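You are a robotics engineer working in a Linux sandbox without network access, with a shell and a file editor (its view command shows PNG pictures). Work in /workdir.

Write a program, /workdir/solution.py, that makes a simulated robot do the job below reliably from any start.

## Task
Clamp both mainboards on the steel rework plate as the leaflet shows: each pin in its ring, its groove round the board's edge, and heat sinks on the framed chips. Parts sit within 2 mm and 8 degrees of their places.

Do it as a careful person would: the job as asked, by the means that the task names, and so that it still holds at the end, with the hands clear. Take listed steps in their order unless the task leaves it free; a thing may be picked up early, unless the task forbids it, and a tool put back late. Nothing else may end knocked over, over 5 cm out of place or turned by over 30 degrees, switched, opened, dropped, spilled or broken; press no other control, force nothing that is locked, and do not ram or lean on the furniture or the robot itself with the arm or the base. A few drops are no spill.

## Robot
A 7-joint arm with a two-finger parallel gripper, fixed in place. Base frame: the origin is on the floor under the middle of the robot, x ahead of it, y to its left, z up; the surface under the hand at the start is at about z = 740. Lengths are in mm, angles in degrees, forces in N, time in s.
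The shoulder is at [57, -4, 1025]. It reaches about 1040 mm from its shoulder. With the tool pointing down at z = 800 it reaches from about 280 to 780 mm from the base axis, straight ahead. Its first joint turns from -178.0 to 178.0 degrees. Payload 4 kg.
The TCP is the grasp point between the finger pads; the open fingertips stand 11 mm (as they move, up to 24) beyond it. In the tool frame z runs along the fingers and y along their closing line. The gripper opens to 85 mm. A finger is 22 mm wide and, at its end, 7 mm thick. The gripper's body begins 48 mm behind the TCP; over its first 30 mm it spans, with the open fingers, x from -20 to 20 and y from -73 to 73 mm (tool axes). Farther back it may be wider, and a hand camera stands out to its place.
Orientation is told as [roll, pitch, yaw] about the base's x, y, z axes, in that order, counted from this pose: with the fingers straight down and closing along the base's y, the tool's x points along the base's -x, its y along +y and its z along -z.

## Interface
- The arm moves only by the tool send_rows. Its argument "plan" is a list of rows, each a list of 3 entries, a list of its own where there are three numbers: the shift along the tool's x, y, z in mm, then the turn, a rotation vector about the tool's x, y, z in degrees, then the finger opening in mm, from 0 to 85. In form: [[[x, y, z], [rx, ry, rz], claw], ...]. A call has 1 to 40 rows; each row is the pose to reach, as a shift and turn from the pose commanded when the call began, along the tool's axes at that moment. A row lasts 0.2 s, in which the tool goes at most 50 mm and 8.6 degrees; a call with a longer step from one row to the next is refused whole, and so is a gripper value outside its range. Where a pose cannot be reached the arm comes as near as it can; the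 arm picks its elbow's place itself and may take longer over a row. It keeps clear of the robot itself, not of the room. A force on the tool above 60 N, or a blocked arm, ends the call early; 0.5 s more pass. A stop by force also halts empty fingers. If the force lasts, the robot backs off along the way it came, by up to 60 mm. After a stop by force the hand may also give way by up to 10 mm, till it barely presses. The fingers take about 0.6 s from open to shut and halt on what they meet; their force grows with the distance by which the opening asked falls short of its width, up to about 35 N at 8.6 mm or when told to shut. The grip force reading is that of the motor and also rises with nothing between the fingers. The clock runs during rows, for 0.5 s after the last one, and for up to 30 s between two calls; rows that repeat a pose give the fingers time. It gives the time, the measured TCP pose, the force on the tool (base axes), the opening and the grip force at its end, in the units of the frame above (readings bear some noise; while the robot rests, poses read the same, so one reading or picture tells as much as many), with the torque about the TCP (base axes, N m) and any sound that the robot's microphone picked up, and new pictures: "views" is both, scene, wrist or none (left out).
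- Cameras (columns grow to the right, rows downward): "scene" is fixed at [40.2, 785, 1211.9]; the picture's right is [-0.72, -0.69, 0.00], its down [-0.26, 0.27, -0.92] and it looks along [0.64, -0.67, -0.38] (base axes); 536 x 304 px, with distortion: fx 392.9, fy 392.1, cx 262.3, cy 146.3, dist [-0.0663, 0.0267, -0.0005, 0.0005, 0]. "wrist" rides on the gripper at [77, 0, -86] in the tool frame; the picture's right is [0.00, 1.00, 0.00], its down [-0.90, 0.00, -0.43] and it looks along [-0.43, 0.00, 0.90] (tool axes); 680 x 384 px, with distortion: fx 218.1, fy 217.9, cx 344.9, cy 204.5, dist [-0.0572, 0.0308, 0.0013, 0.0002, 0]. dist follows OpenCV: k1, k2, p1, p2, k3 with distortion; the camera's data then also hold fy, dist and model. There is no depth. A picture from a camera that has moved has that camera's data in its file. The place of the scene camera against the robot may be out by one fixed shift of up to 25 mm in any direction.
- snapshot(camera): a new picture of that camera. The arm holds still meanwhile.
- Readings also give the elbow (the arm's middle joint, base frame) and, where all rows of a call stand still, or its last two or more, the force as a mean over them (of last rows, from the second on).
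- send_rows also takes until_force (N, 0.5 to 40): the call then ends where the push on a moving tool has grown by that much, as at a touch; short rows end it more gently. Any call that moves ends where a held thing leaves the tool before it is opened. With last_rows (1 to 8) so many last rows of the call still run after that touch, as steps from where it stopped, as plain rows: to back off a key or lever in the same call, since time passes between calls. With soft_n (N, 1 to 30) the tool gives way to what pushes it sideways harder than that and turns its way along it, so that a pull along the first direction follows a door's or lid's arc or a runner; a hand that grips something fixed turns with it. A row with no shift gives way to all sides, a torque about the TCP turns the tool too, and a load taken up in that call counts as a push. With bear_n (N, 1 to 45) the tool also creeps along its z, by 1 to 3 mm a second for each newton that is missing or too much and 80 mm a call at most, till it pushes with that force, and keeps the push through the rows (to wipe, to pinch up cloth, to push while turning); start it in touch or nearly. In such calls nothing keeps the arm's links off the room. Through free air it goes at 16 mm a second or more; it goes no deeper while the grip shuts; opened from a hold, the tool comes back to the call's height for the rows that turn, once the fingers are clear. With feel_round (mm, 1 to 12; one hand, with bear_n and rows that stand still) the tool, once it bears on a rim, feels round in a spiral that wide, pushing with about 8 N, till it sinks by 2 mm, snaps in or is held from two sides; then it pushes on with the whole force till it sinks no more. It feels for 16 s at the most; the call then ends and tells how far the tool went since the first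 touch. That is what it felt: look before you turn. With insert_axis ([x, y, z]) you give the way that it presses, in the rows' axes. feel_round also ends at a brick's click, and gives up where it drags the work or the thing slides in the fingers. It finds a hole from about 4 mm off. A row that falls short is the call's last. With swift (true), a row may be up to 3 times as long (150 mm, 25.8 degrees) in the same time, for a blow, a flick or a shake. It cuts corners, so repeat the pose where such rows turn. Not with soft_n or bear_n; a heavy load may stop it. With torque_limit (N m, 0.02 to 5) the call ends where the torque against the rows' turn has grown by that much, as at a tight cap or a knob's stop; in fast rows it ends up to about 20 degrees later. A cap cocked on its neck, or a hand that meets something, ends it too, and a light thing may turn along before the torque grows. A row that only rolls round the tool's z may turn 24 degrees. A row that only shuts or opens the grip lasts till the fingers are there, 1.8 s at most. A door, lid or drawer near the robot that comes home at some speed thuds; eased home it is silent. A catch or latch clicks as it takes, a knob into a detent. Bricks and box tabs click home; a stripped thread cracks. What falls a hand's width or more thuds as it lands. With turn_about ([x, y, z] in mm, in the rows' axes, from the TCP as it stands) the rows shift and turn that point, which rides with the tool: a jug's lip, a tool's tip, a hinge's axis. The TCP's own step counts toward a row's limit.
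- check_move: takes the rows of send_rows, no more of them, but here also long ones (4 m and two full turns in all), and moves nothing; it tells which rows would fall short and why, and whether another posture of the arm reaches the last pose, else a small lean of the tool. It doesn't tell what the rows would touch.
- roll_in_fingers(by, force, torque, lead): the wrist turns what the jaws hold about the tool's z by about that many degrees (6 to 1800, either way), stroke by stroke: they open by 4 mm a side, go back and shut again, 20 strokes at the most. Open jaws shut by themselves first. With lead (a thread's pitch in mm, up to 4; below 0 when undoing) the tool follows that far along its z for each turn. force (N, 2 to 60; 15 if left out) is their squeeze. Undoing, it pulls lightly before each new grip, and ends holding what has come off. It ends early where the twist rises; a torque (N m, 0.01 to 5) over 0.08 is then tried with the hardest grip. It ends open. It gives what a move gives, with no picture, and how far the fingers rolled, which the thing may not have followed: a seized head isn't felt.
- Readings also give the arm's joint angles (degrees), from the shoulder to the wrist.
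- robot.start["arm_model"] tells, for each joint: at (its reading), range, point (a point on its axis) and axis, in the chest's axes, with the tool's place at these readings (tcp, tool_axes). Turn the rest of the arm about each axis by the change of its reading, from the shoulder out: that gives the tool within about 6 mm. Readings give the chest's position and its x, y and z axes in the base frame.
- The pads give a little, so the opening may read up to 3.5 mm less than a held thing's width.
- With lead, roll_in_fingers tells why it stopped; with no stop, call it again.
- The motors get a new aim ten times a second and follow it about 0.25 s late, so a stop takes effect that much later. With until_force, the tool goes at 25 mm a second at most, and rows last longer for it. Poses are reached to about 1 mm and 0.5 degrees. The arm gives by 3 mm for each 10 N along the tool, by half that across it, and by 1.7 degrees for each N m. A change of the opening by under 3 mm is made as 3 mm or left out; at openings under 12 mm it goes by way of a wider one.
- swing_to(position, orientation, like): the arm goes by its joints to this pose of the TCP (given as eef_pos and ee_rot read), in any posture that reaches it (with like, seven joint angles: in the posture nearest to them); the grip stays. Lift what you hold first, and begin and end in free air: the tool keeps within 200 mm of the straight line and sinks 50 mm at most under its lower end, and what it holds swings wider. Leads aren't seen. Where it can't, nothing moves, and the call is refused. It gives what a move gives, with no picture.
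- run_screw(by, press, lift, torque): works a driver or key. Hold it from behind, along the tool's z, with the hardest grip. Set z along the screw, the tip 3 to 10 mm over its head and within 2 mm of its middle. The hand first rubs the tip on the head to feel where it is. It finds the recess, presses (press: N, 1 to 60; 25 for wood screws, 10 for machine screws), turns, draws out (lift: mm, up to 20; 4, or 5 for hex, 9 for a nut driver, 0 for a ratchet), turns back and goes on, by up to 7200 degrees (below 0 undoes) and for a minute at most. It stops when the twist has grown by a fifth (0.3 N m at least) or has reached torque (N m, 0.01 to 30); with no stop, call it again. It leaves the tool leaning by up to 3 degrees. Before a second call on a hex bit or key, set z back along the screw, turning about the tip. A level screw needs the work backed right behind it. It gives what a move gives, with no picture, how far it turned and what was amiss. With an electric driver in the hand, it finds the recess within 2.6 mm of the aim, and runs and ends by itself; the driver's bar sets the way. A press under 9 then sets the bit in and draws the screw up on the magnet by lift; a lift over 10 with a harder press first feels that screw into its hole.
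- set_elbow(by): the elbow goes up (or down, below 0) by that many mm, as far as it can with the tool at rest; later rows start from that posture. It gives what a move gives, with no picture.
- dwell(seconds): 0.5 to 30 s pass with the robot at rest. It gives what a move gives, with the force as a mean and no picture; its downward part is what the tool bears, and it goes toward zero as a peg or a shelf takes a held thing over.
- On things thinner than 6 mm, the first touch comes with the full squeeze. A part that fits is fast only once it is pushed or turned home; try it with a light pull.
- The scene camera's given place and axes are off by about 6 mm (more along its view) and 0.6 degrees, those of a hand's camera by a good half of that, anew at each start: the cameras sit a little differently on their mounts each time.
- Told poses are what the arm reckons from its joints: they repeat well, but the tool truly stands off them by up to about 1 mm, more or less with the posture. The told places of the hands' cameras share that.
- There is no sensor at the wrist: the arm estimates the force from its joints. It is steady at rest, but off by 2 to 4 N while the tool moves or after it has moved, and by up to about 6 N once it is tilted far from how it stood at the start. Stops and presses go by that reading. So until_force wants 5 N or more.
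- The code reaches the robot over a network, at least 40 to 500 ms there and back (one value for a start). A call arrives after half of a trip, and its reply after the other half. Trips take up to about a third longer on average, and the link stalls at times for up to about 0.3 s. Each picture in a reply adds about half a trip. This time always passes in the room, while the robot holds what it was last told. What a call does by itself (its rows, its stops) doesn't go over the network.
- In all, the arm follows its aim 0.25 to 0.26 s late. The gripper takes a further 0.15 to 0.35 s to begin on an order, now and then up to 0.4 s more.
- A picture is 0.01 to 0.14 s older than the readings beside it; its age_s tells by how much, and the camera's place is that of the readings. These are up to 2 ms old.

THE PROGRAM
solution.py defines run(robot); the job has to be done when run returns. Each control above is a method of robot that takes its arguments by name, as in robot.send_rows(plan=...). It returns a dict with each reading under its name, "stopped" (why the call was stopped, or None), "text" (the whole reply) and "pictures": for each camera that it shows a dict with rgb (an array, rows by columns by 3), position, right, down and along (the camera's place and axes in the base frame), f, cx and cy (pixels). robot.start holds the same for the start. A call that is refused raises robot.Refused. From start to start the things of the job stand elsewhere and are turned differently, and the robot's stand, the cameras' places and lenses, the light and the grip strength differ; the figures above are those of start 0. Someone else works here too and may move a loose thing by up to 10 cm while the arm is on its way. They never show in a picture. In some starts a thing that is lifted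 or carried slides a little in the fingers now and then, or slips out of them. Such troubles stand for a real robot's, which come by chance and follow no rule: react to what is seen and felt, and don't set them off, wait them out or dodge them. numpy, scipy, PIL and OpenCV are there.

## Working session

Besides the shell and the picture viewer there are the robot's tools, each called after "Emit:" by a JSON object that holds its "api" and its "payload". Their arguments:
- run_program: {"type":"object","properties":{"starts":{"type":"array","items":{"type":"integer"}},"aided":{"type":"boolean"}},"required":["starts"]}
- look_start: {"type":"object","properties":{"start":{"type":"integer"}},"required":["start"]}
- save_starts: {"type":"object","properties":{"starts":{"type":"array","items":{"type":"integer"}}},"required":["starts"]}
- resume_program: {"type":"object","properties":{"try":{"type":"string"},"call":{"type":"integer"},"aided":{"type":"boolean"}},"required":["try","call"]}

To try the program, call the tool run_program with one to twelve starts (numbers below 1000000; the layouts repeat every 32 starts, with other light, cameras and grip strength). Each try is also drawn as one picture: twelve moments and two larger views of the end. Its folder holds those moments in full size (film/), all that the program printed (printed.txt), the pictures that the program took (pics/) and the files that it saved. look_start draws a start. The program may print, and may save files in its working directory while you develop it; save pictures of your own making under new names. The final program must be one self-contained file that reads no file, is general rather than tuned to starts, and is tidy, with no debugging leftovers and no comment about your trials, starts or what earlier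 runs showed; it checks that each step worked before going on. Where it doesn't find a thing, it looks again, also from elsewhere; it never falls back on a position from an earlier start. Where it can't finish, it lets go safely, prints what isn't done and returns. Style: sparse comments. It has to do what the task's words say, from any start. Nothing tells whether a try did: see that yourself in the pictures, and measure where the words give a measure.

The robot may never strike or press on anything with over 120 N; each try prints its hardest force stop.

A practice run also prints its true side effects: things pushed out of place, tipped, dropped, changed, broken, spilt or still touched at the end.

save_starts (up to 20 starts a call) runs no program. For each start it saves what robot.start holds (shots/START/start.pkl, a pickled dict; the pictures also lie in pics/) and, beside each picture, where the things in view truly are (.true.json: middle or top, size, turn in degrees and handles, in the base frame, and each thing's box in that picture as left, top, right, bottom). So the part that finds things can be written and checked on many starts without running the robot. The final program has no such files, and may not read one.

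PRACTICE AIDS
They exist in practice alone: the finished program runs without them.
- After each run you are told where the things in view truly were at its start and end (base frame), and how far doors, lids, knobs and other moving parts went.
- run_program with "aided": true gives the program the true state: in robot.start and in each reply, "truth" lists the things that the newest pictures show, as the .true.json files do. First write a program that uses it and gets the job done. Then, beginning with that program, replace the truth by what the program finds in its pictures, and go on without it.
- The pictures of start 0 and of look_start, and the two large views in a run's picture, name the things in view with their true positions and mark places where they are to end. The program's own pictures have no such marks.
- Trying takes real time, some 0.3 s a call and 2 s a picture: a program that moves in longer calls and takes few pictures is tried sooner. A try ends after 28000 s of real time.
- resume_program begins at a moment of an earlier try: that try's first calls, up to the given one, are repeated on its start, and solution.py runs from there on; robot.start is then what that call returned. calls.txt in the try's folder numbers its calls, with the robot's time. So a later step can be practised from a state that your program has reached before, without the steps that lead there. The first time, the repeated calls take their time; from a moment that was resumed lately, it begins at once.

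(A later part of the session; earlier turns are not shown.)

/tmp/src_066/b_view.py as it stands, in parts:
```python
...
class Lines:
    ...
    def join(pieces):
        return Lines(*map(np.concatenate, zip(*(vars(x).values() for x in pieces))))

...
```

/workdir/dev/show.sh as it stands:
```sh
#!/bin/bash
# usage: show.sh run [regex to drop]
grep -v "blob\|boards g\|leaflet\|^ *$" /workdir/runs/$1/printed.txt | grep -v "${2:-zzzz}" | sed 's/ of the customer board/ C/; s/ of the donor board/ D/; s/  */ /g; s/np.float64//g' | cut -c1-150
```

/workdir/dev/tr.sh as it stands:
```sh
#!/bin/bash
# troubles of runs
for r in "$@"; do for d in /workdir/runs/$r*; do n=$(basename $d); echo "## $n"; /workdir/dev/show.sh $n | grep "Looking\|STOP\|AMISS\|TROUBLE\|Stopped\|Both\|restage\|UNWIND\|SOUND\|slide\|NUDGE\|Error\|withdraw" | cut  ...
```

Emit:
{"api": "run_program", "payload": {"starts": [244,245,246,247,248,249,250,251,252,253,254,255]}}

```text
start 244: the program ran to its end; ended at 833 s after 398 calls; force stops 0; side effects: none; picture: runs/069_start244/film.png
truly, at the start (base frame, mm): customer mainboard middle [665.0, 235.0, 756.0], turned -90.0 degrees; donor mainboard middle [665.0, 330.0, 756.0], turned -90.0 degrees; steel rework plate middle [575.0, 65.0, 753.0], turned -90.0 degrees; red clamp pin middle [670.0, -9.0, 754.0], turned 179.0 degrees; red clamp pin middle [732.0, 39.0, 754.0], turned -57.0 degrees; blue clamp pin middle [463.0, 105.0, 754.0], turned -82.0 degrees; blue clamp pin middle [578.0, -287.0, 748.0], turned -163.0 degrees; yellow clamp pin middle [620.0, -179.0, 754.0], turned -156.0 degrees; red clamp pin middle [388.0, 92.0, 748.0], turned -164.0 degrees; red clamp pin middle [726.0, -74.0, 754.0],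 turned 143.0 degrees; blue clamp pin middle [754.0, -16.0, 747.0], turned -10.0 degrees; blue clamp pin middle [461.0, -212.0, 754.0], turned -107.0 degrees; large heat sink middle [726.0, 263.0, 751.0], turned -107.0 degrees; small heat sink middle [534.0, 417.0, 745.0], turned 122.0 degrees; large heat sink middle [730.0, 303.0, 751.0], turned -129.0 degrees; small heat sink middle [484.0, -5.0, 751.0], turned 56.0 degrees
truly, at the end (base frame, mm): customer mainboard middle [575.0, 122.0, 758.0], turned -90.0 degrees; donor mainboard middle [575.0, 10.0, 758.0], turned -90.0 degrees; steel rework plate middle [575.0, 65.0, 753.0], turned -90.0 degrees; red clamp pin middle [615.0, 3.0, 760.0], turned 180.0 degrees; red clamp pin middle [615.0, 127.0, 760.0], turned 2.0 degrees; blue clamp pin middle [559.0, 93.0, 760.0], turned -96.0 degrees; blue clamp pin middle [576.0, 37.0, 760.0], turned -73.0 degrees; yellow clamp pin middle [591.0, 93.0, 760.0], turned -140.0 degrees; red clamp pin middle [536.0, 118.0, 760.0], turned -179.0 degrees; red clamp pin middle [535.0, 14.0, 760.0], turned -172.0 degrees; blue clamp pin middle [577.0, 149.0, 760.0], turned -76.0 degrees; blue clamp pin middle [581.0, -19.0, 760.0], turned -78.0 degrees; large heat sink middle [590.0, 127.0, 763.0], turned -90.0 degrees; small heat sink middle [596.0, 2.0, 763.0], turned -91.0 degrees; large heat sink middle [559.0, 6.0, 763.0], turned -90.0 degrees; small heat sink middle [555.0, 114.0, 763.0], turned 89.0 degrees

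start 245: the program ran to its end; ended at 762 s after 397 calls; force stops 0; side effects: none; picture: runs/069_start245/film.png
truly, at the start (base frame, mm): customer mainboard middle [665.0, 185.0, 756.0], turned -90.0 degrees; donor mainboard middle [665.0, 280.0, 756.0], turned -90.0 degrees; steel rework plate middle [575.0, 15.0, 753.0], turned -90.0 degrees; red clamp pin middle [666.0, -198.0, 754.0], turned 139.0 degrees; red clamp pin middle [596.0, -194.0, 754.0], turned 24.0 degrees; blue clamp pin middle [475.0, -227.0, 754.0], turned 72.0 degrees; blue clamp pin middle [570.0, -298.0, 754.0], turned -94.0 degrees; yellow clamp pin middle [696.0, -252.0, 754.0], turned 135.0 degrees; red clamp pin middle [362.0, 6.0, 748.0], turned -40.0 degrees; red clamp pin middle [716.0, -66.0, 754.0], turned 100.0 degrees; blue clamp pin middle [669.0, -33.0, 754.0], turned 60.0 degrees; blue clamp pin middle [466.0, -315.0, 754.0], turned -145.0 degrees; large heat sink middle [724.0, 32.0, 751.0], turned -5.0 degrees; small heat sink middle [463.0, -50.0, 751.0], turned -144.0 degrees; large heat sink middle [736.0, 281.0, 751.0], turned -74.0 degrees; small heat sink middle [524.0, 160.0, 751.0], turned -64.0 degrees
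truly, at the end (base frame, mm): customer mainboard middle [576.0, 67.0, 758.0], turned -91.0 degrees; donor mainboard middle [574.0, -45.0, 758.0], turned -91.0 degrees; steel rework plate middle [575.0, 11.0, 753.0], turned -91.0 degrees; red clamp pin middle [534.0, -40.0, 760.0], turned 153.0 degrees; red clamp pin middle [614.0, -51.0, 760.0], turned 39.0 degrees; blue clamp pin middle [578.0, 95.0, 760.0], turned 101.0 degrees; blue clamp pin middle [580.0, -73.0, 760.0], turned 69.0 degrees; yellow clamp pin middle [591.0, 38.0, 760.0], turned 150.0 degrees; red clamp pin middle [535.0, 63.0, 760.0], turned -41.0 degrees; red clamp pin middle [615.0, 72.0, 760.0], turned 135.0 degrees; blue clamp pin middle [559.0, 39.0, 760.0], turned 60.0 degrees; blue clamp pin middle [574.0, -17.0, 760.0], turned -20.0 degrees; large heat sink middle [590.0, 72.0, 763.0], turned -90.0 degrees; small heat sink middle [595.0, -54.0, 763.0], turned -91.0 degrees; large heat sink middle [559.0, -49.0, 763.0], turned -91.0 degrees; small heat sink middle [556.0, 59.0, 763.0], turned -92.0 degrees

start 246: the program ran to its end; ended at 760 s after 387 calls; force stops 0; side effects: none; picture: runs/069_start246/film.png
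truly, at the start (base frame, mm): customer mainboard middle [665.0, 285.0, 756.0], turned -90.0 degrees; donor mainboard middle [665.0, 380.0, 756.0], turned -90.0 degrees; steel rework plate middle [575.0, 115.0, 753.0], turned -90.0 degrees; red clamp pin middle [559.0, -92.0, 754.0], turned -160.0 degrees; red clamp pin middle [666.0, 97.0, 754.0], turned -37.0 degrees; blue clamp pin middle [393.0, 4.0, 748.0], turned 163.0 degrees; blue clamp pin middle [585.0, -201.0, 754.0], turned 12.0 degrees; yellow clamp pin middle [650.0, -127.0, 754.0], turned 46.0 degrees; red clamp pin middle [441.0, -106.0, 754.0], turned 57.0 degrees; red clamp pin middle [735.0, 98.0, 754.0], turned 134.0 degrees; blue clamp pin middle [738.0, -36.0, 754.0], turned -166.0 degrees; blue clamp pin middle [458.0, -203.0, 754.0], turned -93.0 degrees; large heat sink middle [719.0, 154.0, 751.0], turned 116.0 degrees; small heat sink middle [427.0, 353.0, 745.0], turned -38.0 degrees; large heat sink middle [662.0, 447.0, 751.0], turned -13.0 degrees; small heat sink middle [453.0, 206.0, 751.0], turned 64.0 degrees
truly, at the end (base frame, mm): customer mainboard middle [576.0, 171.0, 758.0], turned -90.0 degrees; donor mainboard middle [576.0, 59.0, 758.0], turned -90.0 degrees; steel rework plate middle [576.0, 115.0, 753.0], turned -90.0 degrees; red clamp pin middle [615.0, 53.0, 760.0], turned -115.0 degrees; red clamp pin middle [615.0, 177.0, 760.0], turned -7.0 degrees; blue clamp pin middle [559.0, 143.0, 760.0], turned 73.0 degrees; blue clamp pin middle [582.0, 31.0, 760.0], turned 162.0 degrees; yellow clamp pin middle [592.0, 143.0, 760.0], turned 62.0 degrees; red clamp pin middle [536.0, 64.0, 760.0], turned 103.0 degrees; red clamp pin middle [535.0, 166.0, 760.0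], turned 179.0 degrees; blue clamp pin middle [577.0, 198.0, 760.0], turned -151.0 degrees; blue clamp pin middle [576.0, 87.0, 760.0], turned -2.0 degrees; large heat sink middle [590.0, 177.0, 763.0], turned 89.0 degrees; small heat sink middle [597.0, 51.0, 763.0], turned -89.0 degrees; large heat sink middle [560.0, 55.0, 763.0], turned -90.0 degrees; small heat sink middle [556.0, 163.0, 763.0], turned -90.0 degrees

start 247: the program ran to its end; ended at 806 s after 396 calls; force stops 0; side effects: none; picture: runs/069_start247/film.png
truly, at the start (base frame, mm): customer mainboard middle [665.0, 235.0, 756.0], turned -90.0 degrees; donor mainboard middle [665.0, 330.0, 756.0], turned -90.0 degrees; steel rework plate middle [570.0, 81.0, 753.0], turned -171.0 degrees; red clamp pin middle [685.0, -133.0, 754.0], turned -88.0 degrees; red clamp pin middle [613.0, -45.0, 754.0], turned 73.0 degrees; blue clamp pin middle [381.0, -55.0, 748.0], turned -113.0 degrees; blue clamp pin middle [558.0, -289.0, 748.0], turned 160.0 degrees; yellow clamp pin middle [725.0, -251.0, 754.0], turned -83.0 degrees; red clamp pin middle [459.0, -179.0, 754.0], turned -13.0 degrees; red clamp pin middle [548.0, -105.0, 754.0], turned -1.0 degrees; blue clamp pin middle [731.0, -15.0, 754.0], turned 0.0 degrees; blue clamp pin middle [406.0, -226.0, 748.0], turned 152.0 degrees; large heat sink middle [605.0, 194.0, 751.0], turned 154.0 degrees; small heat sink middle [483.0, 295.0, 751.0], turned -35.0 degrees; large heat sink middle [609.0, 404.0, 751.0], turned -21.0 degrees; small heat sink middle [429.0, 285.0, 745.0], turned 109.0 degrees
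truly, at the end (base frame, mm): customer mainboard middle [627.0, 91.0, 758.0], turned -171.0 degrees; donor mainboard middle [517.0, 73.0, 758.0], turned -170.0 degrees; steel rework plate middle [572.0, 81.0, 753.0], turned -170.0 degrees; red clamp pin middle [515.0, 112.0, 760.0], turned -62.0 degrees; red clamp pin middle [640.0, 53.0, 760.0], turned 79.0 degrees; blue clamp pin middle [655.0, 93.0, 760.0], turned 17.0 degrees; blue clamp pin middle [544.0, 77.0, 760.0], turned -81.0 degrees; yellow clamp pin middle [602.0, 70.0, 760.0], turned -36.0 degrees; red clamp pin middle [517.0, 32.0, 760.0], turned 11.0 degrees; red clamp pin middle [617.0, 130.0, 760.0], turned 24.0 degrees; blue clamp pin middle [597.0, 102.0, 760.0], turned 63.0 degrees; blue clamp pin middle [490.0, 62.0, 760.0], turned -94.0 degrees; large heat sink middle [636.0, 77.0, 763.0], turned -171.0 degrees; small heat sink middle [616.0, 109.0, 763.0], turned 9.0 degrees; large heat sink middle [510.0, 87.0, 763.0], turned 9.0 degrees; small heat sink middle [512.0, 50.0, 763.0], turned 10.0 degrees

start 248: the program ran to its end; ended at 756 s after 384 calls; force stops 0; side effects: none; picture: runs/069_start248/film.png
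truly, at the start (base frame, mm): customer mainboard middle [646.0, 294.0, 756.0], turned -89.0 degrees; donor mainboard middle [644.0, 389.0, 756.0], turned -89.0 degrees; steel rework plate middle [558.0, 122.0, 753.0], turned -89.0 degrees; red clamp pin middle [656.0, 12.0, 754.0], turned 150.0 degrees; red clamp pin middle [718.0, 144.0, 754.0], turned -149.0 degrees; blue clamp pin middle [438.0, -97.0, 754.0], turned 157.0 degrees; blue clamp pin middle [593.0, -161.0, 754.0], turned 87.0 degrees; yellow clamp pin middle [613.0, -237.0, 748.0], turned 85.0 degrees; red clamp pin middle [429.0, 101.0, 754.0], turned -8.0 degrees; red clamp pin middle [692.0, -49.0, 754.0], turned 44.0 degrees; blue clamp pin middle [661.0, 112.0, 754.0], turned -95.0 degrees; blue clamp pin middle [443.0, -229.0, 748.0], turned -67.0 degrees; large heat sink middle [576.0, 279.0, 751.0], turned -78.0 degrees; small heat sink middle [452.0, 1.0, 751.0], turned -8.0 degrees; large heat sink middle [554.0, 446.0, 751.0], turned -89.0 degrees; small heat sink middle [456.0, 146.0, 751.0], turned -52.0 degrees
truly, at the end (base frame, mm): customer mainboard middle [555.0, 181.0, 758.0], turned -89.0 degrees; donor mainboard middle [557.0, 69.0, 758.0], turned -89.0 degrees; steel rework plate middle [556.0, 125.0, 753.0], turned -89.0 degrees; red clamp pin middle [597.0, 64.0, 760.0], turned 151.0 degrees; red clamp pin middle [594.0, 187.0, 760.0], turned -88.0 degrees; blue clamp pin middle [556.0, 209.0, 760.0], turned -172.0 degrees; blue clamp pin middle [563.0, 41.0, 760.0], turned 115.0 degrees; yellow clamp pin middle [571.0, 154.0, 760.0], turned 116.0 degrees; red clamp pin middle [515.0, 177.0, 760.0], turned 7.0 degrees; red clamp pin middle [517.0, 73.0, 760.0],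 turned 91.0 degrees; blue clamp pin middle [540.0, 153.0, 760.0], turned -93.0 degrees; blue clamp pin middle [556.0, 97.0, 760.0], turned 58.0 degrees; large heat sink middle [570.0, 188.0, 763.0], turned -90.0 degrees; small heat sink middle [578.0, 62.0, 763.0], turned 92.0 degrees; large heat sink middle [541.0, 65.0, 763.0], turned -89.0 degrees; small heat sink middle [535.0, 173.0, 763.0], turned -89.0 degrees

start 249: the program ran to its end; ended at 759 s after 331 calls; force stops 0; side effects: none; picture: runs/069_start249/film.png
truly, at the start (base frame, mm): customer mainboard middle [665.0, 235.0, 756.0], turned -90.0 degrees; donor mainboard middle [665.0, 330.0, 756.0], turned -90.0 degrees; steel rework plate middle [575.0, 65.0, 753.0], turned -90.0 degrees; red clamp pin middle [708.0, 129.0, 754.0], turned 122.0 degrees; red clamp pin middle [710.0, 76.0, 754.0], turned 58.0 degrees; blue clamp pin middle [471.0, -171.0, 754.0], turned 178.0 degrees; blue clamp pin middle [678.0, -164.0, 754.0], turned -128.0 degrees; yellow clamp pin middle [574.0, -245.0, 754.0], turned -90.0 degrees; red clamp pin middle [453.0, 83.0, 754.0], turned 42.0 degrees; red clamp pin middle [718.0, 30.0, 754.0], turned 16.0 degrees; blue clamp pin middle [581.0, -115.0, 754.0], turned -121.0 degrees; blue clamp pin middle [465.0, -92.0, 754.0], turned 127.0 degrees; large heat sink middle [676.0, 39.0, 751.0], turned -84.0 degrees; small heat sink middle [430.0, -19.0, 745.0], turned 124.0 degrees; large heat sink middle [545.0, 380.0, 751.0], turned -112.0 degrees; small heat sink middle [396.0, 96.0, 745.0], turned 138.0 degrees
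truly, at the end (base frame, mm): customer mainboard middle [575.0, 122.0, 758.0], turned -90.0 degrees; donor mainboard middle [575.0, 10.0, 758.0], turned -90.0 degrees; steel rework plate middle [575.0, 65.0, 753.0], turned -90.0 degrees; red clamp pin middle [615.0, 128.0, 760.0], turned 121.0 degrees; red clamp pin middle [535.0, 14.0, 760.0], turned 44.0 degrees; blue clamp pin middle [575.0, 37.0, 760.0], turned -29.0 degrees; blue clamp pin middle [581.0, -19.0, 760.0], turned 21.0 degrees; yellow clamp pin middle [591.0, 93.0, 760.0], turned -60.0 degrees; red clamp pin middle [535.0, 117.0, 760.0], turned 73.0 degrees; red clamp pin middle [615.0, 4.0, 760.0], turned 17.0 degrees; blue clamp pin middle [578.0, 149.0, 760.0], turned -97.0 degrees; blue clamp pin middle [558.0, 93.0, 760.0], turned 141.0 degrees; large heat sink middle [590.0, 128.0, 763.0], turned -91.0 degrees; small heat sink middle [595.0, 2.0, 763.0], turned 91.0 degrees; large heat sink middle [559.0, 6.0, 763.0], turned -91.0 degrees; small heat sink middle [555.0, 114.0, 763.0], turned 91.0 degrees

start 250: the program ran to its end; ended at 817 s after 413 calls; force stops 0; side effects: none; picture: runs/069_start250/film.png
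truly, at the start (base frame, mm): customer mainboard middle [658.0, 197.0, 756.0], turned -89.0 degrees; donor mainboard middle [656.0, 292.0, 756.0], turned -89.0 degrees; steel rework plate middle [571.0, 25.0, 753.0], turned -89.0 degrees; red clamp pin middle [673.0, 135.0, 754.0], turned 117.0 degrees; red clamp pin middle [710.0, -97.0, 754.0], turned -24.0 degrees; blue clamp pin middle [455.0, 166.0, 754.0], turned 40.0 degrees; blue clamp pin middle [725.0, -218.0, 754.0], turned 139.0 degrees; yellow clamp pin middle [668.0, -242.0, 754.0], turned -115.0 degrees; red clamp pin middle [481.0, -125.0, 754.0], turned -164.0 degrees; red clamp pin middle [625.0, -135.0, 754.0], turned 97.0 degrees; blue clamp pin middle [727.0, 51.0, 754.0], turned 29.0 degrees; blue clamp pin middle [526.0, -165.0, 754.0], turned -73.0 degrees; large heat sink middle [748.0, 177.0, 748.0], turned 177.0 degrees; small heat sink middle [482.0, 310.0, 751.0], turned 109.0 degrees; large heat sink middle [730.0, 270.0, 751.0], turned -10.0 degrees; small heat sink middle [459.0, 349.0, 751.0], turned 73.0 degrees
truly, at the end (base frame, mm): customer mainboard middle [570.0, 81.0, 758.0], turned -89.0 degrees; donor mainboard middle [572.0, -31.0, 758.0], turned -89.0 degrees; steel rework plate middle [571.0, 25.0, 753.0], turned -89.0 degrees; red clamp pin middle [610.0, 87.0, 760.0], turned 103.0 degrees; red clamp pin middle [532.0, -27.0, 760.0], turned -8.0 degrees; blue clamp pin middle [555.0, 53.0, 760.0], turned -49.0 degrees; blue clamp pin middle [571.0, -4.0, 760.0], turned -129.0 degrees; yellow clamp pin middle [586.0, 53.0, 760.0], turned -99.0 degrees; red clamp pin middle [530.0, 76.0, 760.0], turned -104.0 degrees; red clamp pin middle [612.0, -37.0, 760.0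], turned 114.0 degrees; blue clamp pin middle [571.0, 109.0, 760.0], turned 29.0 degrees; blue clamp pin middle [579.0, -60.0, 760.0], turned 78.0 degrees; large heat sink middle [585.0, 87.0, 763.0], turned 91.0 degrees; small heat sink middle [550.0, 73.0, 763.0], turned 90.0 degrees; large heat sink middle [556.0, -36.0, 763.0], turned -89.0 degrees; small heat sink middle [593.0, -38.0, 763.0], turned 93.0 degrees

start 251: the program ran to its end; ended at 814 s after 365 calls; force stops 0; side effects: none; picture: runs/069_start251/film.png
truly, at the start (base frame, mm): customer mainboard middle [665.0, 285.0, 756.0], turned -90.0 degrees; donor mainboard middle [665.0, 380.0, 756.0], turned -90.0 degrees; steel rework plate middle [575.0, 115.0, 753.0], turned -90.0 degrees; red clamp pin middle [715.0, 47.0, 754.0], turned 3.0 degrees; red clamp pin middle [687.0, 95.0, 754.0], turned -136.0 degrees; blue clamp pin middle [429.0, 86.0, 748.0], turned 28.0 degrees; blue clamp pin middle [717.0, -162.0, 754.0], turned 99.0 degrees; yellow clamp pin middle [658.0, -140.0, 754.0], turned -81.0 degrees; red clamp pin middle [482.0, 39.0, 754.0], turned -171.0 degrees; red clamp pin middle [643.0, -20.0, 754.0], turned 111.0 degrees; blue clamp pin middle [698.0, 169.0, 754.0], turned -179.0 degrees; blue clamp pin middle [532.0, -220.0, 754.0], turned 29.0 degrees; large heat sink middle [579.0, 303.0, 751.0], turned -52.0 degrees; small heat sink middle [479.0, 102.0, 751.0], turned 10.0 degrees; large heat sink middle [716.0, 461.0, 749.0], turned -84.0 degrees; small heat sink middle [407.0, 161.0, 745.0], turned 31.0 degrees
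truly, at the end (base frame, mm): customer mainboard middle [575.0, 172.0, 758.0], turned -91.0 degrees; donor mainboard middle [575.0, 60.0, 758.0], turned -90.0 degrees; steel rework plate middle [575.0, 115.0, 753.0], turned -90.0 degrees; red clamp pin middle [535.0, 64.0, 760.0], turned 1.0 degrees; red clamp pin middle [615.0, 178.0, 760.0], turned -107.0 degrees; blue clamp pin middle [577.0, 199.0, 760.0], turned 27.0 degrees; blue clamp pin middle [582.0, 31.0, 760.0], turned -127.0 degrees; yellow clamp pin middle [591.0, 144.0, 760.0], turned -66.0 degrees; red clamp pin middle [535.0, 167.0, 760.0], turned -140.0 degrees; red clamp pin middle [615.0, 53.0, 760.0], turned 126.0 degrees; blue clamp pin middle [559.0, 144.0, 760.0], turned -180.0 degrees; blue clamp pin middle [575.0, 87.0, 760.0], turned 118.0 degrees; large heat sink middle [590.0, 177.0, 763.0], turned -91.0 degrees; small heat sink middle [555.0, 163.0, 763.0], turned -91.0 degrees; large heat sink middle [559.0, 56.0, 763.0], turned -92.0 degrees; small heat sink middle [596.0, 52.0, 763.0], turned 91.0 degrees

start 252: the program ran to its end; ended at 879 s after 396 calls; force stops 0; side effects: none; picture: runs/069_start252/film.png
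truly, at the start (base frame, mm): customer mainboard middle [667.0, 273.0, 756.0], turned -90.0 degrees; donor mainboard middle [666.0, 368.0, 756.0], turned -90.0 degrees; steel rework plate middle [579.0, 102.0, 753.0], turned -90.0 degrees; red clamp pin middle [630.0, -82.0, 754.0], turned -126.0 degrees; red clamp pin middle [677.0, 105.0, 754.0], turned 178.0 degrees; blue clamp pin middle [468.0, -208.0, 754.0], turned 132.0 degrees; blue clamp pin middle [692.0, -205.0, 754.0], turned -69.0 degrees; yellow clamp pin middle [630.0, -141.0, 754.0], turned 17.0 degrees; red clamp pin middle [519.0, -89.0, 754.0], turned -44.0 degrees; red clamp pin middle [674.0, 34.0, 754.0], turned -26.0 degrees; blue clamp pin middle [702.0, -25.0, 754.0], turned 160.0 degrees; blue clamp pin middle [488.0, -135.0, 754.0], turned -107.0 degrees; large heat sink middle [696.0, 198.0, 751.0], turned -33.0 degrees; small heat sink middle [354.0, 132.0, 745.0], turned 169.0 degrees; large heat sink middle [636.0, 447.0, 750.0], turned -118.0 degrees; small heat sink middle [526.0, 397.0, 751.0], turned 22.0 degrees
truly, at the end (base frame, mm): customer mainboard middle [578.0, 159.0, 758.0], turned -89.0 degrees; donor mainboard middle [579.0, 47.0, 758.0], turned -89.0 degrees; steel rework plate middle [578.0, 103.0, 753.0], turned -89.0 degrees; red clamp pin middle [619.0, 41.0, 760.0], turned -85.0 degrees; red clamp pin middle [617.0, 165.0, 760.0], turned -152.0 degrees; blue clamp pin middle [579.0, 75.0, 760.0], turned -138.0 degrees; blue clamp pin middle [585.0, 18.0, 760.0], turned 82.0 degrees; yellow clamp pin middle [594.0, 130.0, 760.0], turned 32.0 degrees; red clamp pin middle [538.0, 51.0, 760.0], turned 2.0 degrees; red clamp pin middle [538.0, 154.0, 760.0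], turned 5.0 degrees; blue clamp pin middle [562.0, 130.0, 760.0], turned -174.0 degrees; blue clamp pin middle [579.0, 187.0, 760.0], turned -83.0 degrees; large heat sink middle [593.0, 165.0, 763.0], turned -90.0 degrees; small heat sink middle [600.0, 39.0, 763.0], turned -88.0 degrees; large heat sink middle [563.0, 43.0, 763.0], turned -89.0 degrees; small heat sink middle [558.0, 151.0, 763.0], turned -91.0 degrees

start 253: the program ran to its end; ended at 1074 s after 484 calls; force stops 0; side effects: none; picture: runs/069_start253/film.png
truly, at the start (base frame, mm): customer mainboard middle [665.0, 335.0, 756.0], turned -90.0 degrees; donor mainboard middle [665.0, 430.0, 756.0], turned -90.0 degrees; steel rework plate middle [575.0, 165.0, 753.0], turned -90.0 degrees; red clamp pin middle [572.0, 30.0, 754.0], turned 98.0 degrees; red clamp pin middle [736.0, 156.0, 754.0], turned -55.0 degrees; blue clamp pin middle [459.0, 12.0, 754.0], turned -23.0 degrees; blue clamp pin middle [640.0, -121.0, 754.0], turned -52.0 degrees; red clamp pin middle [496.0, 22.0, 754.0], turned -141.0 degrees; red clamp pin middle [698.0, 151.0, 754.0], turned 14.0 degrees; blue clamp pin middle [733.0, 35.0, 754.0], turned 121.0 degrees; blue clamp pin middle [426.0, -107.0, 747.0], turned 90.0 degrees; large heat sink middle [699.0, 109.0, 751.0], turned 24.0 degrees; small heat sink middle [428.0, 464.0, 745.0], turned -35.0 degrees; large heat sink middle [749.0, 415.0, 749.0], turned -136.0 degrees; small heat sink middle [461.0, 86.0, 751.0], turned -2.0 degrees
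truly, at the end (base frame, mm): customer mainboard middle [575.0, 222.0, 758.0], turned -90.0 degrees; donor mainboard middle [575.0, 109.0, 758.0], turned -90.0 degrees; steel rework plate middle [575.0, 165.0, 753.0], turned -90.0 degrees; red clamp pin middle [535.0, 218.0, 760.0], turned 128.0 degrees; red clamp pin middle [615.0, 104.0, 760.0], turned -115.0 degrees; blue clamp pin middle [559.0, 194.0, 760.0], turned -7.0 degrees; blue clamp pin middle [581.0, 82.0, 760.0], turned 84.0 degrees; yellow clamp pin middle [591.0, 194.0, 760.0], turned 26.0 degrees; red clamp pin middle [536.0, 114.0, 760.0], turned -112.0 degrees; red clamp pin middle [614.0, 227.0, 760.0], turned 44.0 degrees; blue clamp pin middle [577.0, 250.0, 760.0], turned 136.0 degrees; blue clamp pin middle [576.0, 136.0, 760.0], turned 135.0 degrees; large heat sink middle [590.0, 228.0, 763.0], turned -90.0 degrees; small heat sink middle [596.0, 102.0, 763.0], turned -89.0 degrees; large heat sink middle [559.0, 105.0, 763.0], turned -90.0 degrees; small heat sink middle [555.0, 214.0, 763.0], turned -90.0 degrees

start 254: the program ran to its end; ended at 714 s after 345 calls; force stops 0; side effects: none; picture: runs/069_start254/film.png
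truly, at the start (base frame, mm): customer mainboard middle [765.0, 185.0, 756.0], turned -90.0 degrees; donor mainboard middle [765.0, 280.0, 756.0], turned -90.0 degrees; steel rework plate middle [675.0, 15.0, 753.0], turned -90.0 degrees; red clamp pin middle [768.0, -85.0, 754.0], turned 171.0 degrees; red clamp pin middle [789.0, -192.0, 754.0], turned 109.0 degrees; blue clamp pin middle [525.0, 76.0, 748.0], turned 64.0 degrees; blue clamp pin middle [740.0, -240.0, 754.0], turned -94.0 degrees; yellow clamp pin middle [794.0, -319.0, 754.0], turned 74.0 degrees; red clamp pin middle [548.0, -227.0, 754.0], turned -11.0 degrees; red clamp pin middle [709.0, -189.0, 754.0], turned 11.0 degrees; blue clamp pin middle [665.0, -164.0, 754.0], turned 131.0 degrees; blue clamp pin middle [567.0, 43.0, 754.0], turned 47.0 degrees; large heat sink middle [699.0, 162.0, 751.0], turned 174.0 degrees; small heat sink middle [542.0, -142.0, 751.0], turned 68.0 degrees; large heat sink middle [694.0, 302.0, 751.0], turned -42.0 degrees; small heat sink middle [620.0, 190.0, 751.0], turned -97.0 degrees
truly, at the end (base frame, mm): customer mainboard middle [675.0, 72.0, 758.0], turned -90.0 degrees; donor mainboard middle [676.0, -40.0, 758.0], turned -90.0 degrees; steel rework plate middle [676.0, 15.0, 753.0], turned -90.0 degrees; red clamp pin middle [716.0, 77.0, 760.0], turned -143.0 degrees; red clamp pin middle [716.0, -46.0, 760.0], turned 124.0 degrees; blue clamp pin middle [677.0, 99.0, 760.0], turned 49.0 degrees; blue clamp pin middle [676.0, -13.0, 760.0], turned -93.0 degrees; yellow clamp pin middle [691.0, 44.0, 760.0], turned -165.0 degrees; red clamp pin middle [636.0, -36.0, 760.0], turned 19.0 degrees; red clamp pin middle [635.0, 67.0, 760.0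], turned 71.0 degrees; blue clamp pin middle [682.0, -69.0, 760.0], turned -93.0 degrees; blue clamp pin middle [659.0, 44.0, 760.0], turned 33.0 degrees; large heat sink middle [690.0, 78.0, 763.0], turned 89.0 degrees; small heat sink middle [696.0, -48.0, 763.0], turned 91.0 degrees; large heat sink middle [660.0, -45.0, 763.0], turned -90.0 degrees; small heat sink middle [655.0, 64.0, 763.0], turned -91.0 degrees

start 255: the program ran to its end; ended at 830 s after 421 calls; force stops 0; side effects: none; picture: runs/069_start255/film.png
truly, at the start (base frame, mm): customer mainboard middle [714.0, 252.0, 756.0], turned -90.0 degrees; donor mainboard middle [714.0, 347.0, 756.0], turned -90.0 degrees; steel rework plate middle [624.0, 82.0, 753.0], turned -90.0 degrees; red clamp pin middle [766.0, -138.0, 754.0], turned 121.0 degrees; red clamp pin middle [734.0, 78.0, 754.0], turned -125.0 degrees; blue clamp pin middle [471.0, 88.0, 747.0], turned 89.0 degrees; blue clamp pin middle [608.0, -223.0, 754.0], turned 90.0 degrees; yellow clamp pin middle [762.0, -235.0, 754.0], turned -106.0 degrees; red clamp pin middle [492.0, 131.0, 754.0], turned -69.0 degrees; red clamp pin middle [702.0, -51.0, 754.0], turned -164.0 degrees; blue clamp pin middle [721.0, 170.0, 754.0], turned 162.0 degrees; blue clamp pin middle [493.0, -201.0, 754.0], turned -14.0 degrees; large heat sink middle [761.0, 197.0, 751.0], turned -1.0 degrees; small heat sink middle [588.0, 244.0, 751.0], turned -86.0 degrees; large heat sink middle [708.0, 419.0, 751.0], turned -176.0 degrees; small heat sink middle [530.0, 138.0, 751.0], turned 134.0 degrees
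truly, at the end (base frame, mm): customer mainboard middle [624.0, 138.0, 758.0], turned -90.0 degrees; donor mainboard middle [623.0, 26.0, 758.0], turned -90.0 degrees; steel rework plate middle [624.0, 82.0, 753.0], turned -90.0 degrees; red clamp pin middle [583.0, 31.0, 760.0], turned 166.0 degrees; red clamp pin middle [664.0, 145.0, 760.0], turned -126.0 degrees; blue clamp pin middle [625.0, 166.0, 760.0], turned 92.0 degrees; blue clamp pin middle [630.0, -2.0, 760.0], turned -120.0 degrees; yellow clamp pin middle [639.0, 110.0, 760.0], turned -151.0 degrees; red clamp pin middle [584.0, 134.0, 760.0], turned -69.0 degrees; red clamp pin middle [664.0, 20.0, 760.0], turned -150.0 degrees; blue clamp pin middle [607.0, 110.0, 760.0], turned 147.0 degrees; blue clamp pin middle [623.0, 54.0, 760.0], turned 76.0 degrees; large heat sink middle [639.0, 144.0, 763.0], turned -90.0 degrees; small heat sink middle [644.0, 18.0, 763.0], turned -90.0 degrees; large heat sink middle [608.0, 22.0, 763.0], turned -90.0 degrees; small heat sink middle [604.0, 131.0, 763.0], turned 90.0 degrees
```

```bash
cd /workdir && N=14 W=90 dev/tr.sh 069 | cut -c1-150; sed -i 's#runs/06\[457\]_\*#runs/069_*#' /tmp/t7.py; python3 /tmp/t7.py | cut -c1-170; sed -i "s#glob.glob('/workdir/runs/06\[457\]_\*')+glob.glob('/workdir/runs/058_\*')#glob.glob('/workdir/runs/069_*')#" /tmp/t6.py; python3 /tmp/t6.py | grep -v "pin of"
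```

```text
## 069_start244
[100 239] restage [20.53 0. -7.47] slants 20 20 end tilt 90 [ 610.75 -117.92 753.07]
[116 272] restage [17.88 -0. 15.01] slants 40 45 end tilt 5 [ 595.96 -192.97 754.19]
[319 669] restage [ 1.9 0. 21.74] slants 5 5 end tilt 0 [564.68 256.95 751.07]
[359 751] restage [-21.63 0. 15.14] slants 35 45 end tilt 10 [489.38 361.73 751.94]
Both boards are clamped and all heat sinks are in place.
## 069_start245
[305 572] restage [-0. -1.9 21.74] slants 5 5 end tilt 0 [583. 222.5 751.59]
[351 654] STOP stopped in row 11: the held thing left the tool; the commanded pose is now 
Looking again: a part slipped out of the fingers.
[358 684] restage [-8. -0. 25.86] slants 30 30 end tilt 0 [ 598. -167.5 751.59]
Both boards are clamped and all heat sinks are in place.
## 069_start246
Looking again: no copper sink is where one was seen.
[327 635] restage [-3.79 0. 21.49] slants 10 10 end tilt 0 [506.5 351.5 750.79]
Both boards are clamped and all heat sinks are in place.
## 069_start247
[190 404] AMISS blue pin D
[340 690] restage [ 0. 20.4 6. ] slants 0 0 end tilt 90 [475. 287. 751.47]
[357 721] restage [ -0. -20.22 16.97] slants 40 40 end tilt 10 [475. 287. 752.34]
Both boards are clamped and all heat sinks are in place.
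## 069_start248
[45 133] STOP stopped in row 10: the held thing left the tool; the commanded pose is now t
Looking again: a part slipped out of the fingers.
[189 393] AMISS red pin C
Both boards are clamped and all heat sinks are in place.
## 069_start249
Both boards are clamped and all heat sinks are in place.
## 069_start250
[255 507] restage [19.63 0. -5.26] slants 15 15 end tilt 90 [572.51 201.83 753.77]
[272 538] restage [15.96 -0. 19.02] slants 50 35 end tilt 5 [572.51 201.83 751.95]
[312 618] AMISS large heat sink C
[352 696] restage [-1.9 0. 21.74] slants 5 5 end tilt 0 [571.66 246.82 751.27]
Both boards are clamped and all heat sinks are in place.
## 069_start251
Looking again: no copper sink is where one was seen.
[306 683] restage [17.05 0. 12.59] slants 36 50 end tilt 20 [506.5 351.5 753.99]
Both boards are clamped and all heat sinks are in place.
## 069_start252
[98 254] AMISS blue pin C
[338 750] restage [-9.86 0. 21.14] slants 9 20 end tilt 5 [493.98 368.44 751.95]
Both boards are clamped and all heat sinks are in place.
## 069_start253
Looking again: no blue pin is where one was seen.
[216 483] restage [20.35 -0. 0. ] slants 0 0 end tilt 90 [ 476.5 -107.5 753.28]
[232 515] restage [17.88 0. 15.01] slants 40 45 end tilt 5 [ 476.5 -107.5 754.4]
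[363 780] restage [18.12 0. 20.01] slants 47 50 end tilt 5 [506.5 342.5 751.95]
[389 841] STOP stopped in row 8: the held thing left the tool; the commanded pose is now t
Looking again: a part slipped out of the fingers.
[400 876] restage [ -0. -16.92 -20.16] slants 40 50 end tilt 90 [506.5 342.5 753.78]
[425 942] restage [ -0. -15.96 19.02] slants 50 35 end tilt 5 [506.5 342.5 751.95]
Both boards are clamped and all heat sinks are in place.
## 069_start254
Both boards are clamped and all heat sinks are in place.
## 069_start255
[101 238] restage [20.35 -0. 0. ] slants 0 0 end tilt 90 [524.5 -86.5 753.28]
[117 266] restage [17.88 0. 15.01] slants 40 45 end tilt 5 [524.5 -86.5 754.4]
[304 600] restage [ 1.9 0. 21.74] slants 5 5 end tilt 0 [539.5 303.5 751.28]
[361 714] restage [ 6.04 0. 22.53] slants 15 15 end tilt 0 [539.5 303.5 751.28]
Both boards are clamped and all heat sinks are in place.
108 repeats [ 0 52 24 11  4 17]
first gauge [ 0.63 -0.  ] [0.38 0.42] last gauge [0.6  0.02] [0.28 0.32] audit [ 0.56 -0.03] [0.35 0.36] diff [-0.04 -0.06] [0.35 0.27] 0.3929047592343108
audit noise [0.07 0.06]
-2 -0.2 0 
-0.2 0 4 [-0.08 -0.07 -0.02  0.08  0.22]
0 0.2 3 [-0.04  0.09  0.26  0.29  0.32]
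0.2 0.4 17 [0.16 0.37 0.4  0.51 0.61]
0.4 0.6 29 [0.13 0.41 0.54 0.72 0.94]
0.6 0.85 38 [-0.18  0.59  0.73  0.92  1.05]
0.85 3 17 [0.   0.23 0.72 0.89 1.1 ]
2 12 g [0.62 0.01] [0.3  0.25] a [ 0.64 -0.17] [0.35 0.32] d [ 0.02 -0.18] [0.5  0.23]
3 12 g [0.6 0.1] [0.2  0.41] a [ 0.66 -0.02] [0.25 0.38] d [ 0.06 -0.12] [0.15 0.23]
4 12 g [0.64 0.07] [0.26 0.28] a [0.46 0.02] [0.41 0.34] d [-0.18 -0.06] [0.38 0.26]
5 12 g [ 0.63 -0.09] [0.26 0.36] a [ 0.44 -0.12] [0.33 0.54] d [-0.19 -0.03] [0.4  0.53]
6 12 g [0.69 0.11] [0.24 0.34] a [0.6  0.02] [0.42 0.31] d [-0.09 -0.1 ] [0.43 0.25]
7 12 g [0.54 0.11] [0.35 0.27] a [0.75 0.03] [0.32 0.29] d [ 0.21 -0.08] [0.1  0.08]
8 12 g [ 0.42 -0.18] [0.11 0.29] a [ 0.34 -0.16] [0.25 0.35] d [-0.08  0.03] [0.21 0.16]
9 12 g [0.69 0.11] [0.37 0.31] a [0.6  0.04] [0.29 0.28] d [-0.09 -0.07] [0.31 0.22]
10 12 g [ 0.55 -0.03] [0.26 0.22] a [0.53 0.07] [0.31 0.21] d [-0.02  0.1 ] [0.29 0.17]
norm [0.7  1.04 1.18 1.37]
111 pushed toward; 0 jumps; others 0
069_start244 smalld 10 dir 1 before -0.28 after 0.62 board -0.53->0.10 [[1.9, 2.6], [-0.1, -0.0]]
-1 0 13 1
0 0.2 7 0
0.2 0.4 18 0
0.4 0.6 25 0
0.6 0.8 25 0
0.8 1 18 0
1 2 5 0
```

```bash
cd /workdir && cat >> /tmp/t7.py <<'E'
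for r in rows:
    if len(r[2])>=4: print(r[0],r[1],' '.join('(%.2f %.2f)'%tuple(g) for g in r[2]),'audit',r[3][0])
E
python3 /tmp/t7.py | tail -21 | cut -c1-170; for s in 247 248 250 252; do echo "## $s"; grep -B32 AMISS runs/069_start$s/printed.txt | grep "gauge\|AMISS\|short\|audit" | sed 's/ of the \(.\)[a-z]* board/ \1/; s/in hand.*error//' | cut -c1-100 | tail -14; done
```

```text
245 2 (1.58 -0.21) (-0.04 -0.11) (1.50 -0.29) (0.12 -0.18) (0.51 -0.13) audit [ 0.87 -0.3 ]
245 5 (0.29 0.17) (1.07 -0.65) (0.28 -0.13) (1.01 0.44) (0.23 -0.50) audit [ 0.37 -0.66]
246 4 (0.18 0.12) (0.97 0.77) (0.08 0.10) (0.92 0.65) (-0.04 0.05) audit [-0.01  0.2 ]
246 6 (-0.00 -0.05) (1.47 -0.35) (-0.06 0.19) (0.38 -0.71) (0.79 0.69) audit [0.93 0.51]
246 9 (1.13 -0.17) (0.80 -0.89) (0.94 0.76) (0.81 -0.83) (-0.01 0.18) audit [0.01 0.01]
248 7 (0.28 0.08) (0.29 0.07) (0.26 0.05) (0.40 0.21) audit [0.67 0.01]
249 9 (1.16 -0.08) (0.21 -0.82) (0.22 0.59) (1.23 -0.41) (0.76 0.49) audit [0.74 0.48]
251 8 (0.21 -0.30) (0.22 -0.29) (0.24 -0.26) (0.24 -0.23) (0.26 -0.21) audit [ 0.31 -0.18]
252 3 (1.35 -0.65) (0.95 0.29) (-0.06 -0.19) (0.87 0.44) audit [0.98 0.42]
252 6 (0.14 -1.03) (0.96 0.48) (-0.11 0.10) (1.36 -0.53) (0.03 -0.01) audit [-0.08  0.23]
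252 7 (1.37 -0.13) (-0.04 0.22) (1.28 -0.12) (-0.13 0.08) (1.42 0.21) audit [1.36 0.08]
252 9 (1.00 -0.26) (0.77 0.93) (0.30 -0.60) (0.48 0.75) (0.82 -0.37) audit [ 0.88 -0.38]
253 3 (1.18 -0.04) (-0.25 0.21) (1.26 -0.18) (0.74 0.67) audit [0.7  0.52]
253 4 (0.30 0.46) (0.99 -0.34) (-0.49 -0.07) (0.80 0.21) audit [0.62 0.22]
253 7 (1.01 0.02) (0.26 -0.64) (1.45 0.32) (-0.09 0.33) (0.10 -0.01) audit [ 0.29 -0.08]
253 10 (0.64 0.74) (1.27 -0.04) (-0.09 0.13) (1.31 -0.02) (-0.10 0.12) audit [-0.08  0.16]
254 2 (1.21 -0.40) (0.01 -0.17) (1.63 -0.33) (-0.01 -0.01) (-0.03 -0.00) audit [ 0.23 -0.19]
254 3 (0.13 -0.14) (1.03 0.77) (0.19 -0.30) (1.21 0.42) (0.37 -0.28) audit [ 0.39 -0.2 ]
255 7 (0.00 0.02) (1.56 -0.41) (0.03 -0.04) (1.54 -0.40) (0.03 -0.06) audit [ 0.24 -0.09]
255 8 (0.66 0.99) (1.18 0.34) (0.30 -0.35) (1.47 0.33) (0.50 -0.17) audit [0.31 0.39]
255 9 (0.16 -0.32) (1.59 0.33) (0.20 -0.11) (0.14 -0.19) (1.55 0.32) audit [0.82 0.11]
## 247
[173 374]    gauge  [ 8.03 -0.4  26.62] [ 0.3  -0.2  -0.02]
[176 380]    gauge  [ 9.09 -0.36 -0.  ] [ 0.3  -0.1   0.03]
[179 385]    gauge  [ 1.43 -0.05 -0.  ] [ 0.3  -0.1  -0.04]
[181 388]    gauge  [ 1.1  -0.08 -0.  ] [ 0.3  -0.1  -0.01]
[183 391]    gauge  [ 1.18 -0.09  0.  ] [ 0.3  -0.1  -0.08]
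[188 400]    audit donor board [-0.02  0.31  0.  ] [-0.11  0.02 -0.01] share 0.82
[188 400]    audit blue pin d [ 2.39 -1.04  0.03] [ 0.  0. -0.] share 1.00
[190 404]    audit donor board [-0.02  0.32  0.04] [-0.15  0.06  0.03] share 0.80
[190 404]    audit blue pin d [ 2.38 -1.03  0.02] [ 0.  0. -0.] share 1.00
[190 404] AMISS blue pin d
## 248
[182 382]    gauge  [ 0.8  0.6 -0. ] [-0.2   0.3   0.18]
[187 389]    audit customer board [ 0.13  0.29 -0.05] [0.04 0.06 0.36] share 0.91
[187 389]    audit yellow pin c [ 0.01 -0.48 -0.03] [0. 0. 0.] share 0.98
[187 389]    audit blue pin c [ 0.73  0.27 -0.  ] [0. 0. 0.] share 1.00
[187 389]    audit blue pin c [ 0.73  0.44 -0.08] [ 0.  0. -0.] share 0.98
[187 389]    audit red pin c [-0.02 -0.97  0.04] [-0.  0.  0.] share 1.00
[187 389]    audit red pin c [ 1.26  0.64 -0.08] [0. 0. 0.] share 1.00
[189 393]    audit customer board [ 0.14  0.25 -0.01] [0.15 0.12 0.33] share 0.89
[189 393]    audit yellow pin c [-0.04 -0.52 -0.03] [0. 0. 0.] share 0.91
[189 393]    audit blue pin c [0.7  0.25 0.01] [0. 0. 0.] share 0.99
[189 393]    audit blue pin c [ 0.78  0.52 -0.08] [-0.  0.  0.] share 0.99
[189 393]    audit red pin c [-0.07 -0.88  0.06] [-0.  0.  0.] share 0.99
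[189 393]    audit red pin c [ 1.31  0.6  -0.1 ] [0. 0. 0.] share 1.00
[189 393] AMISS red pin c
## 250
[310 615]    audit yellow pin c [ 0.93 -0.6  -0.13] [-0.  0. -0.] share 1.00
[310 615]    audit blue pin c [ 0.55  0.15 -0.04] [ 0. -0.  0.] share 1.00
[310 615]    audit blue pin c [ 0.98  0.23 -0.32] [-0.  0.  0.] share 1.00
[310 615]    audit red pin c [ 0.98 -0.23 -0.05] [0. 0. 0.] share 0.92
[310 615]    audit red pin c [ 0.78  0.24 -0.16] [0. 0. 0.] share 1.00
[310 615]    audit large heat sink c [ 0.26 -3.42  0.73] [-4.7   0.08  1.31] share 0.94
[312 618]    audit customer board [ 0.24 -0.09 -0.26] [-0.23 -0.32  0.08] share 0.82
[312 618]    audit yellow pin c [ 0.92 -0.62 -0.13] [ 0.  0. -0.] share 1.00
[312 618]    audit blue pin c [ 0.54  0.16 -0.04] [0. 0. 0.] share 1.00
[312 618]    audit blue pin c [ 0.95  0.27 -0.25] [-0. -0.  0.] share 1.00
[312 618]    audit red pin c [ 0.89 -0.23 -0.04] [-0.  0.  0.] share 0.91
[312 618]    audit red pin c [ 0.71  0.28 -0.12] [0. 0. 0.] share 1.00
[312 618]    audit large heat sink c [ 0.04 -3.91  0.74] [-5.13 -0.35  1.6 ] share 0.87
[312 618] AMISS large heat sink c
## 252
[73 204]    audit customer board [ 0.39  0.2  -0.02] [ 0.64 -0.26 -0.01] share 0.93
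[73 204]    audit yellow pin c [0.96 0.47 0.12] [0. 0. 0.] share 0.98
[83 225]    gauge  [ 7.63  1.28 28.44] [ 0.1   0.4  -0.46]
[88 235]    gauge  [ 7.58  1.45 -0.  ] [ 0.1   0.3  -0.05]
[91 240]    gauge  [ 0.52  0.48 -0.  ] [ 0.1   0.4  -0.11]
[96 251]    audit customer board [-0.26  0.23 -0.02] [ 0.24 -0.31 -0.33] share 0.86
[96 251]    audit yellow pin c [0.95 0.38 0.02] [0. 0. 0.] share 0.96
[96 251]    audit blue pin c [0.19 1.99 0.17] [ 0. -0. -0.] share 1.00
[98 254]    audit customer board [-0.26  0.24 -0.  ] [ 0.09 -0.35 -0.3 ] share 0.87
[98 254]    audit yellow pin c [ 0.98  0.39 -0.01] [0. 0. 0.] share 0.97
[98 254]    audit blue pin c [0.21 1.99 0.14] [ 0.  0. -0.] share 1.00
[98 254] AMISS blue pin c
```

```bash
cd /workdir; ls; ls src dev; wc -l src/*.py solution.py; grep -n "allowance" src/*.py
```

```text
dev
ls.py
mont.py
pics
runs
shots
solution.py
src
st.py
start0
dev:
ba.py
ba2.py
base.py
build.py
cal.pkl
camlib.py
chk.py
devhead.py
e1.py
e2.py
e3.py
e4.py
e5.py
ed.py
fine.py
fix16.npy
fresh.py
hist.py
kick.py
lib.py
mkgrip.py
mkrep.py
mkres.py
mkslide.py
show.sh
sinks.py
slack.py
slides.py
span.sh
stall.py
strip.py
t_aud.py
t_ba3.py
t_ba4.py
t_far.py
t_find.py
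t_grips.py
t_outline.py
t_own.py
t_pegs.py
t_push.py
t_rec.py
t_red.py
t_scale.py
t_sinkg.py
t_site.py
t_truth.py
t_up.py
tr.sh
view.py
x1.py
x2.py
x3.py
x4.py
x_drop.py
x_drop2.py
x_frame.py

src:
a_geom.py
b_view.py
b_w_things.py
b_x_site.py
c_arm.py
d_plan.py
e_job.py
   144 src/a_geom.py
   175 src/b_view.py
   310 src/b_w_things.py
   259 src/b_x_site.py
   119 src/c_arm.py
   255 src/d_plan.py
   533 src/e_job.py
  1839 solution.py
  3634 total
src/e_job.py:304:        hand, allowance = self.hand, np.zeros(3)
src/e_job.py:309:            hand.feel(self.holding_at(target.shifted(allowance)))
src/e_job.py:313:            allowance -= target.R @ (np.clip(error.p, -0.8, 0.8) * [0.5, 0.5, 0])
src/e_job.py:324:        level, allowance = arm.pose.p[2] + 0.1, np.zeros(3)
src/e_job.py:332:                goal = self.holding_at(target.shifted(out * target.R[:, 0] + allowance)).at_height(start.p[2])
src/e_job.py:339:            allowance = 0.7 * np.clip(arm.aim.p - arm.pose.p, -0.8, 0.8) * [1, 1, 0]
```

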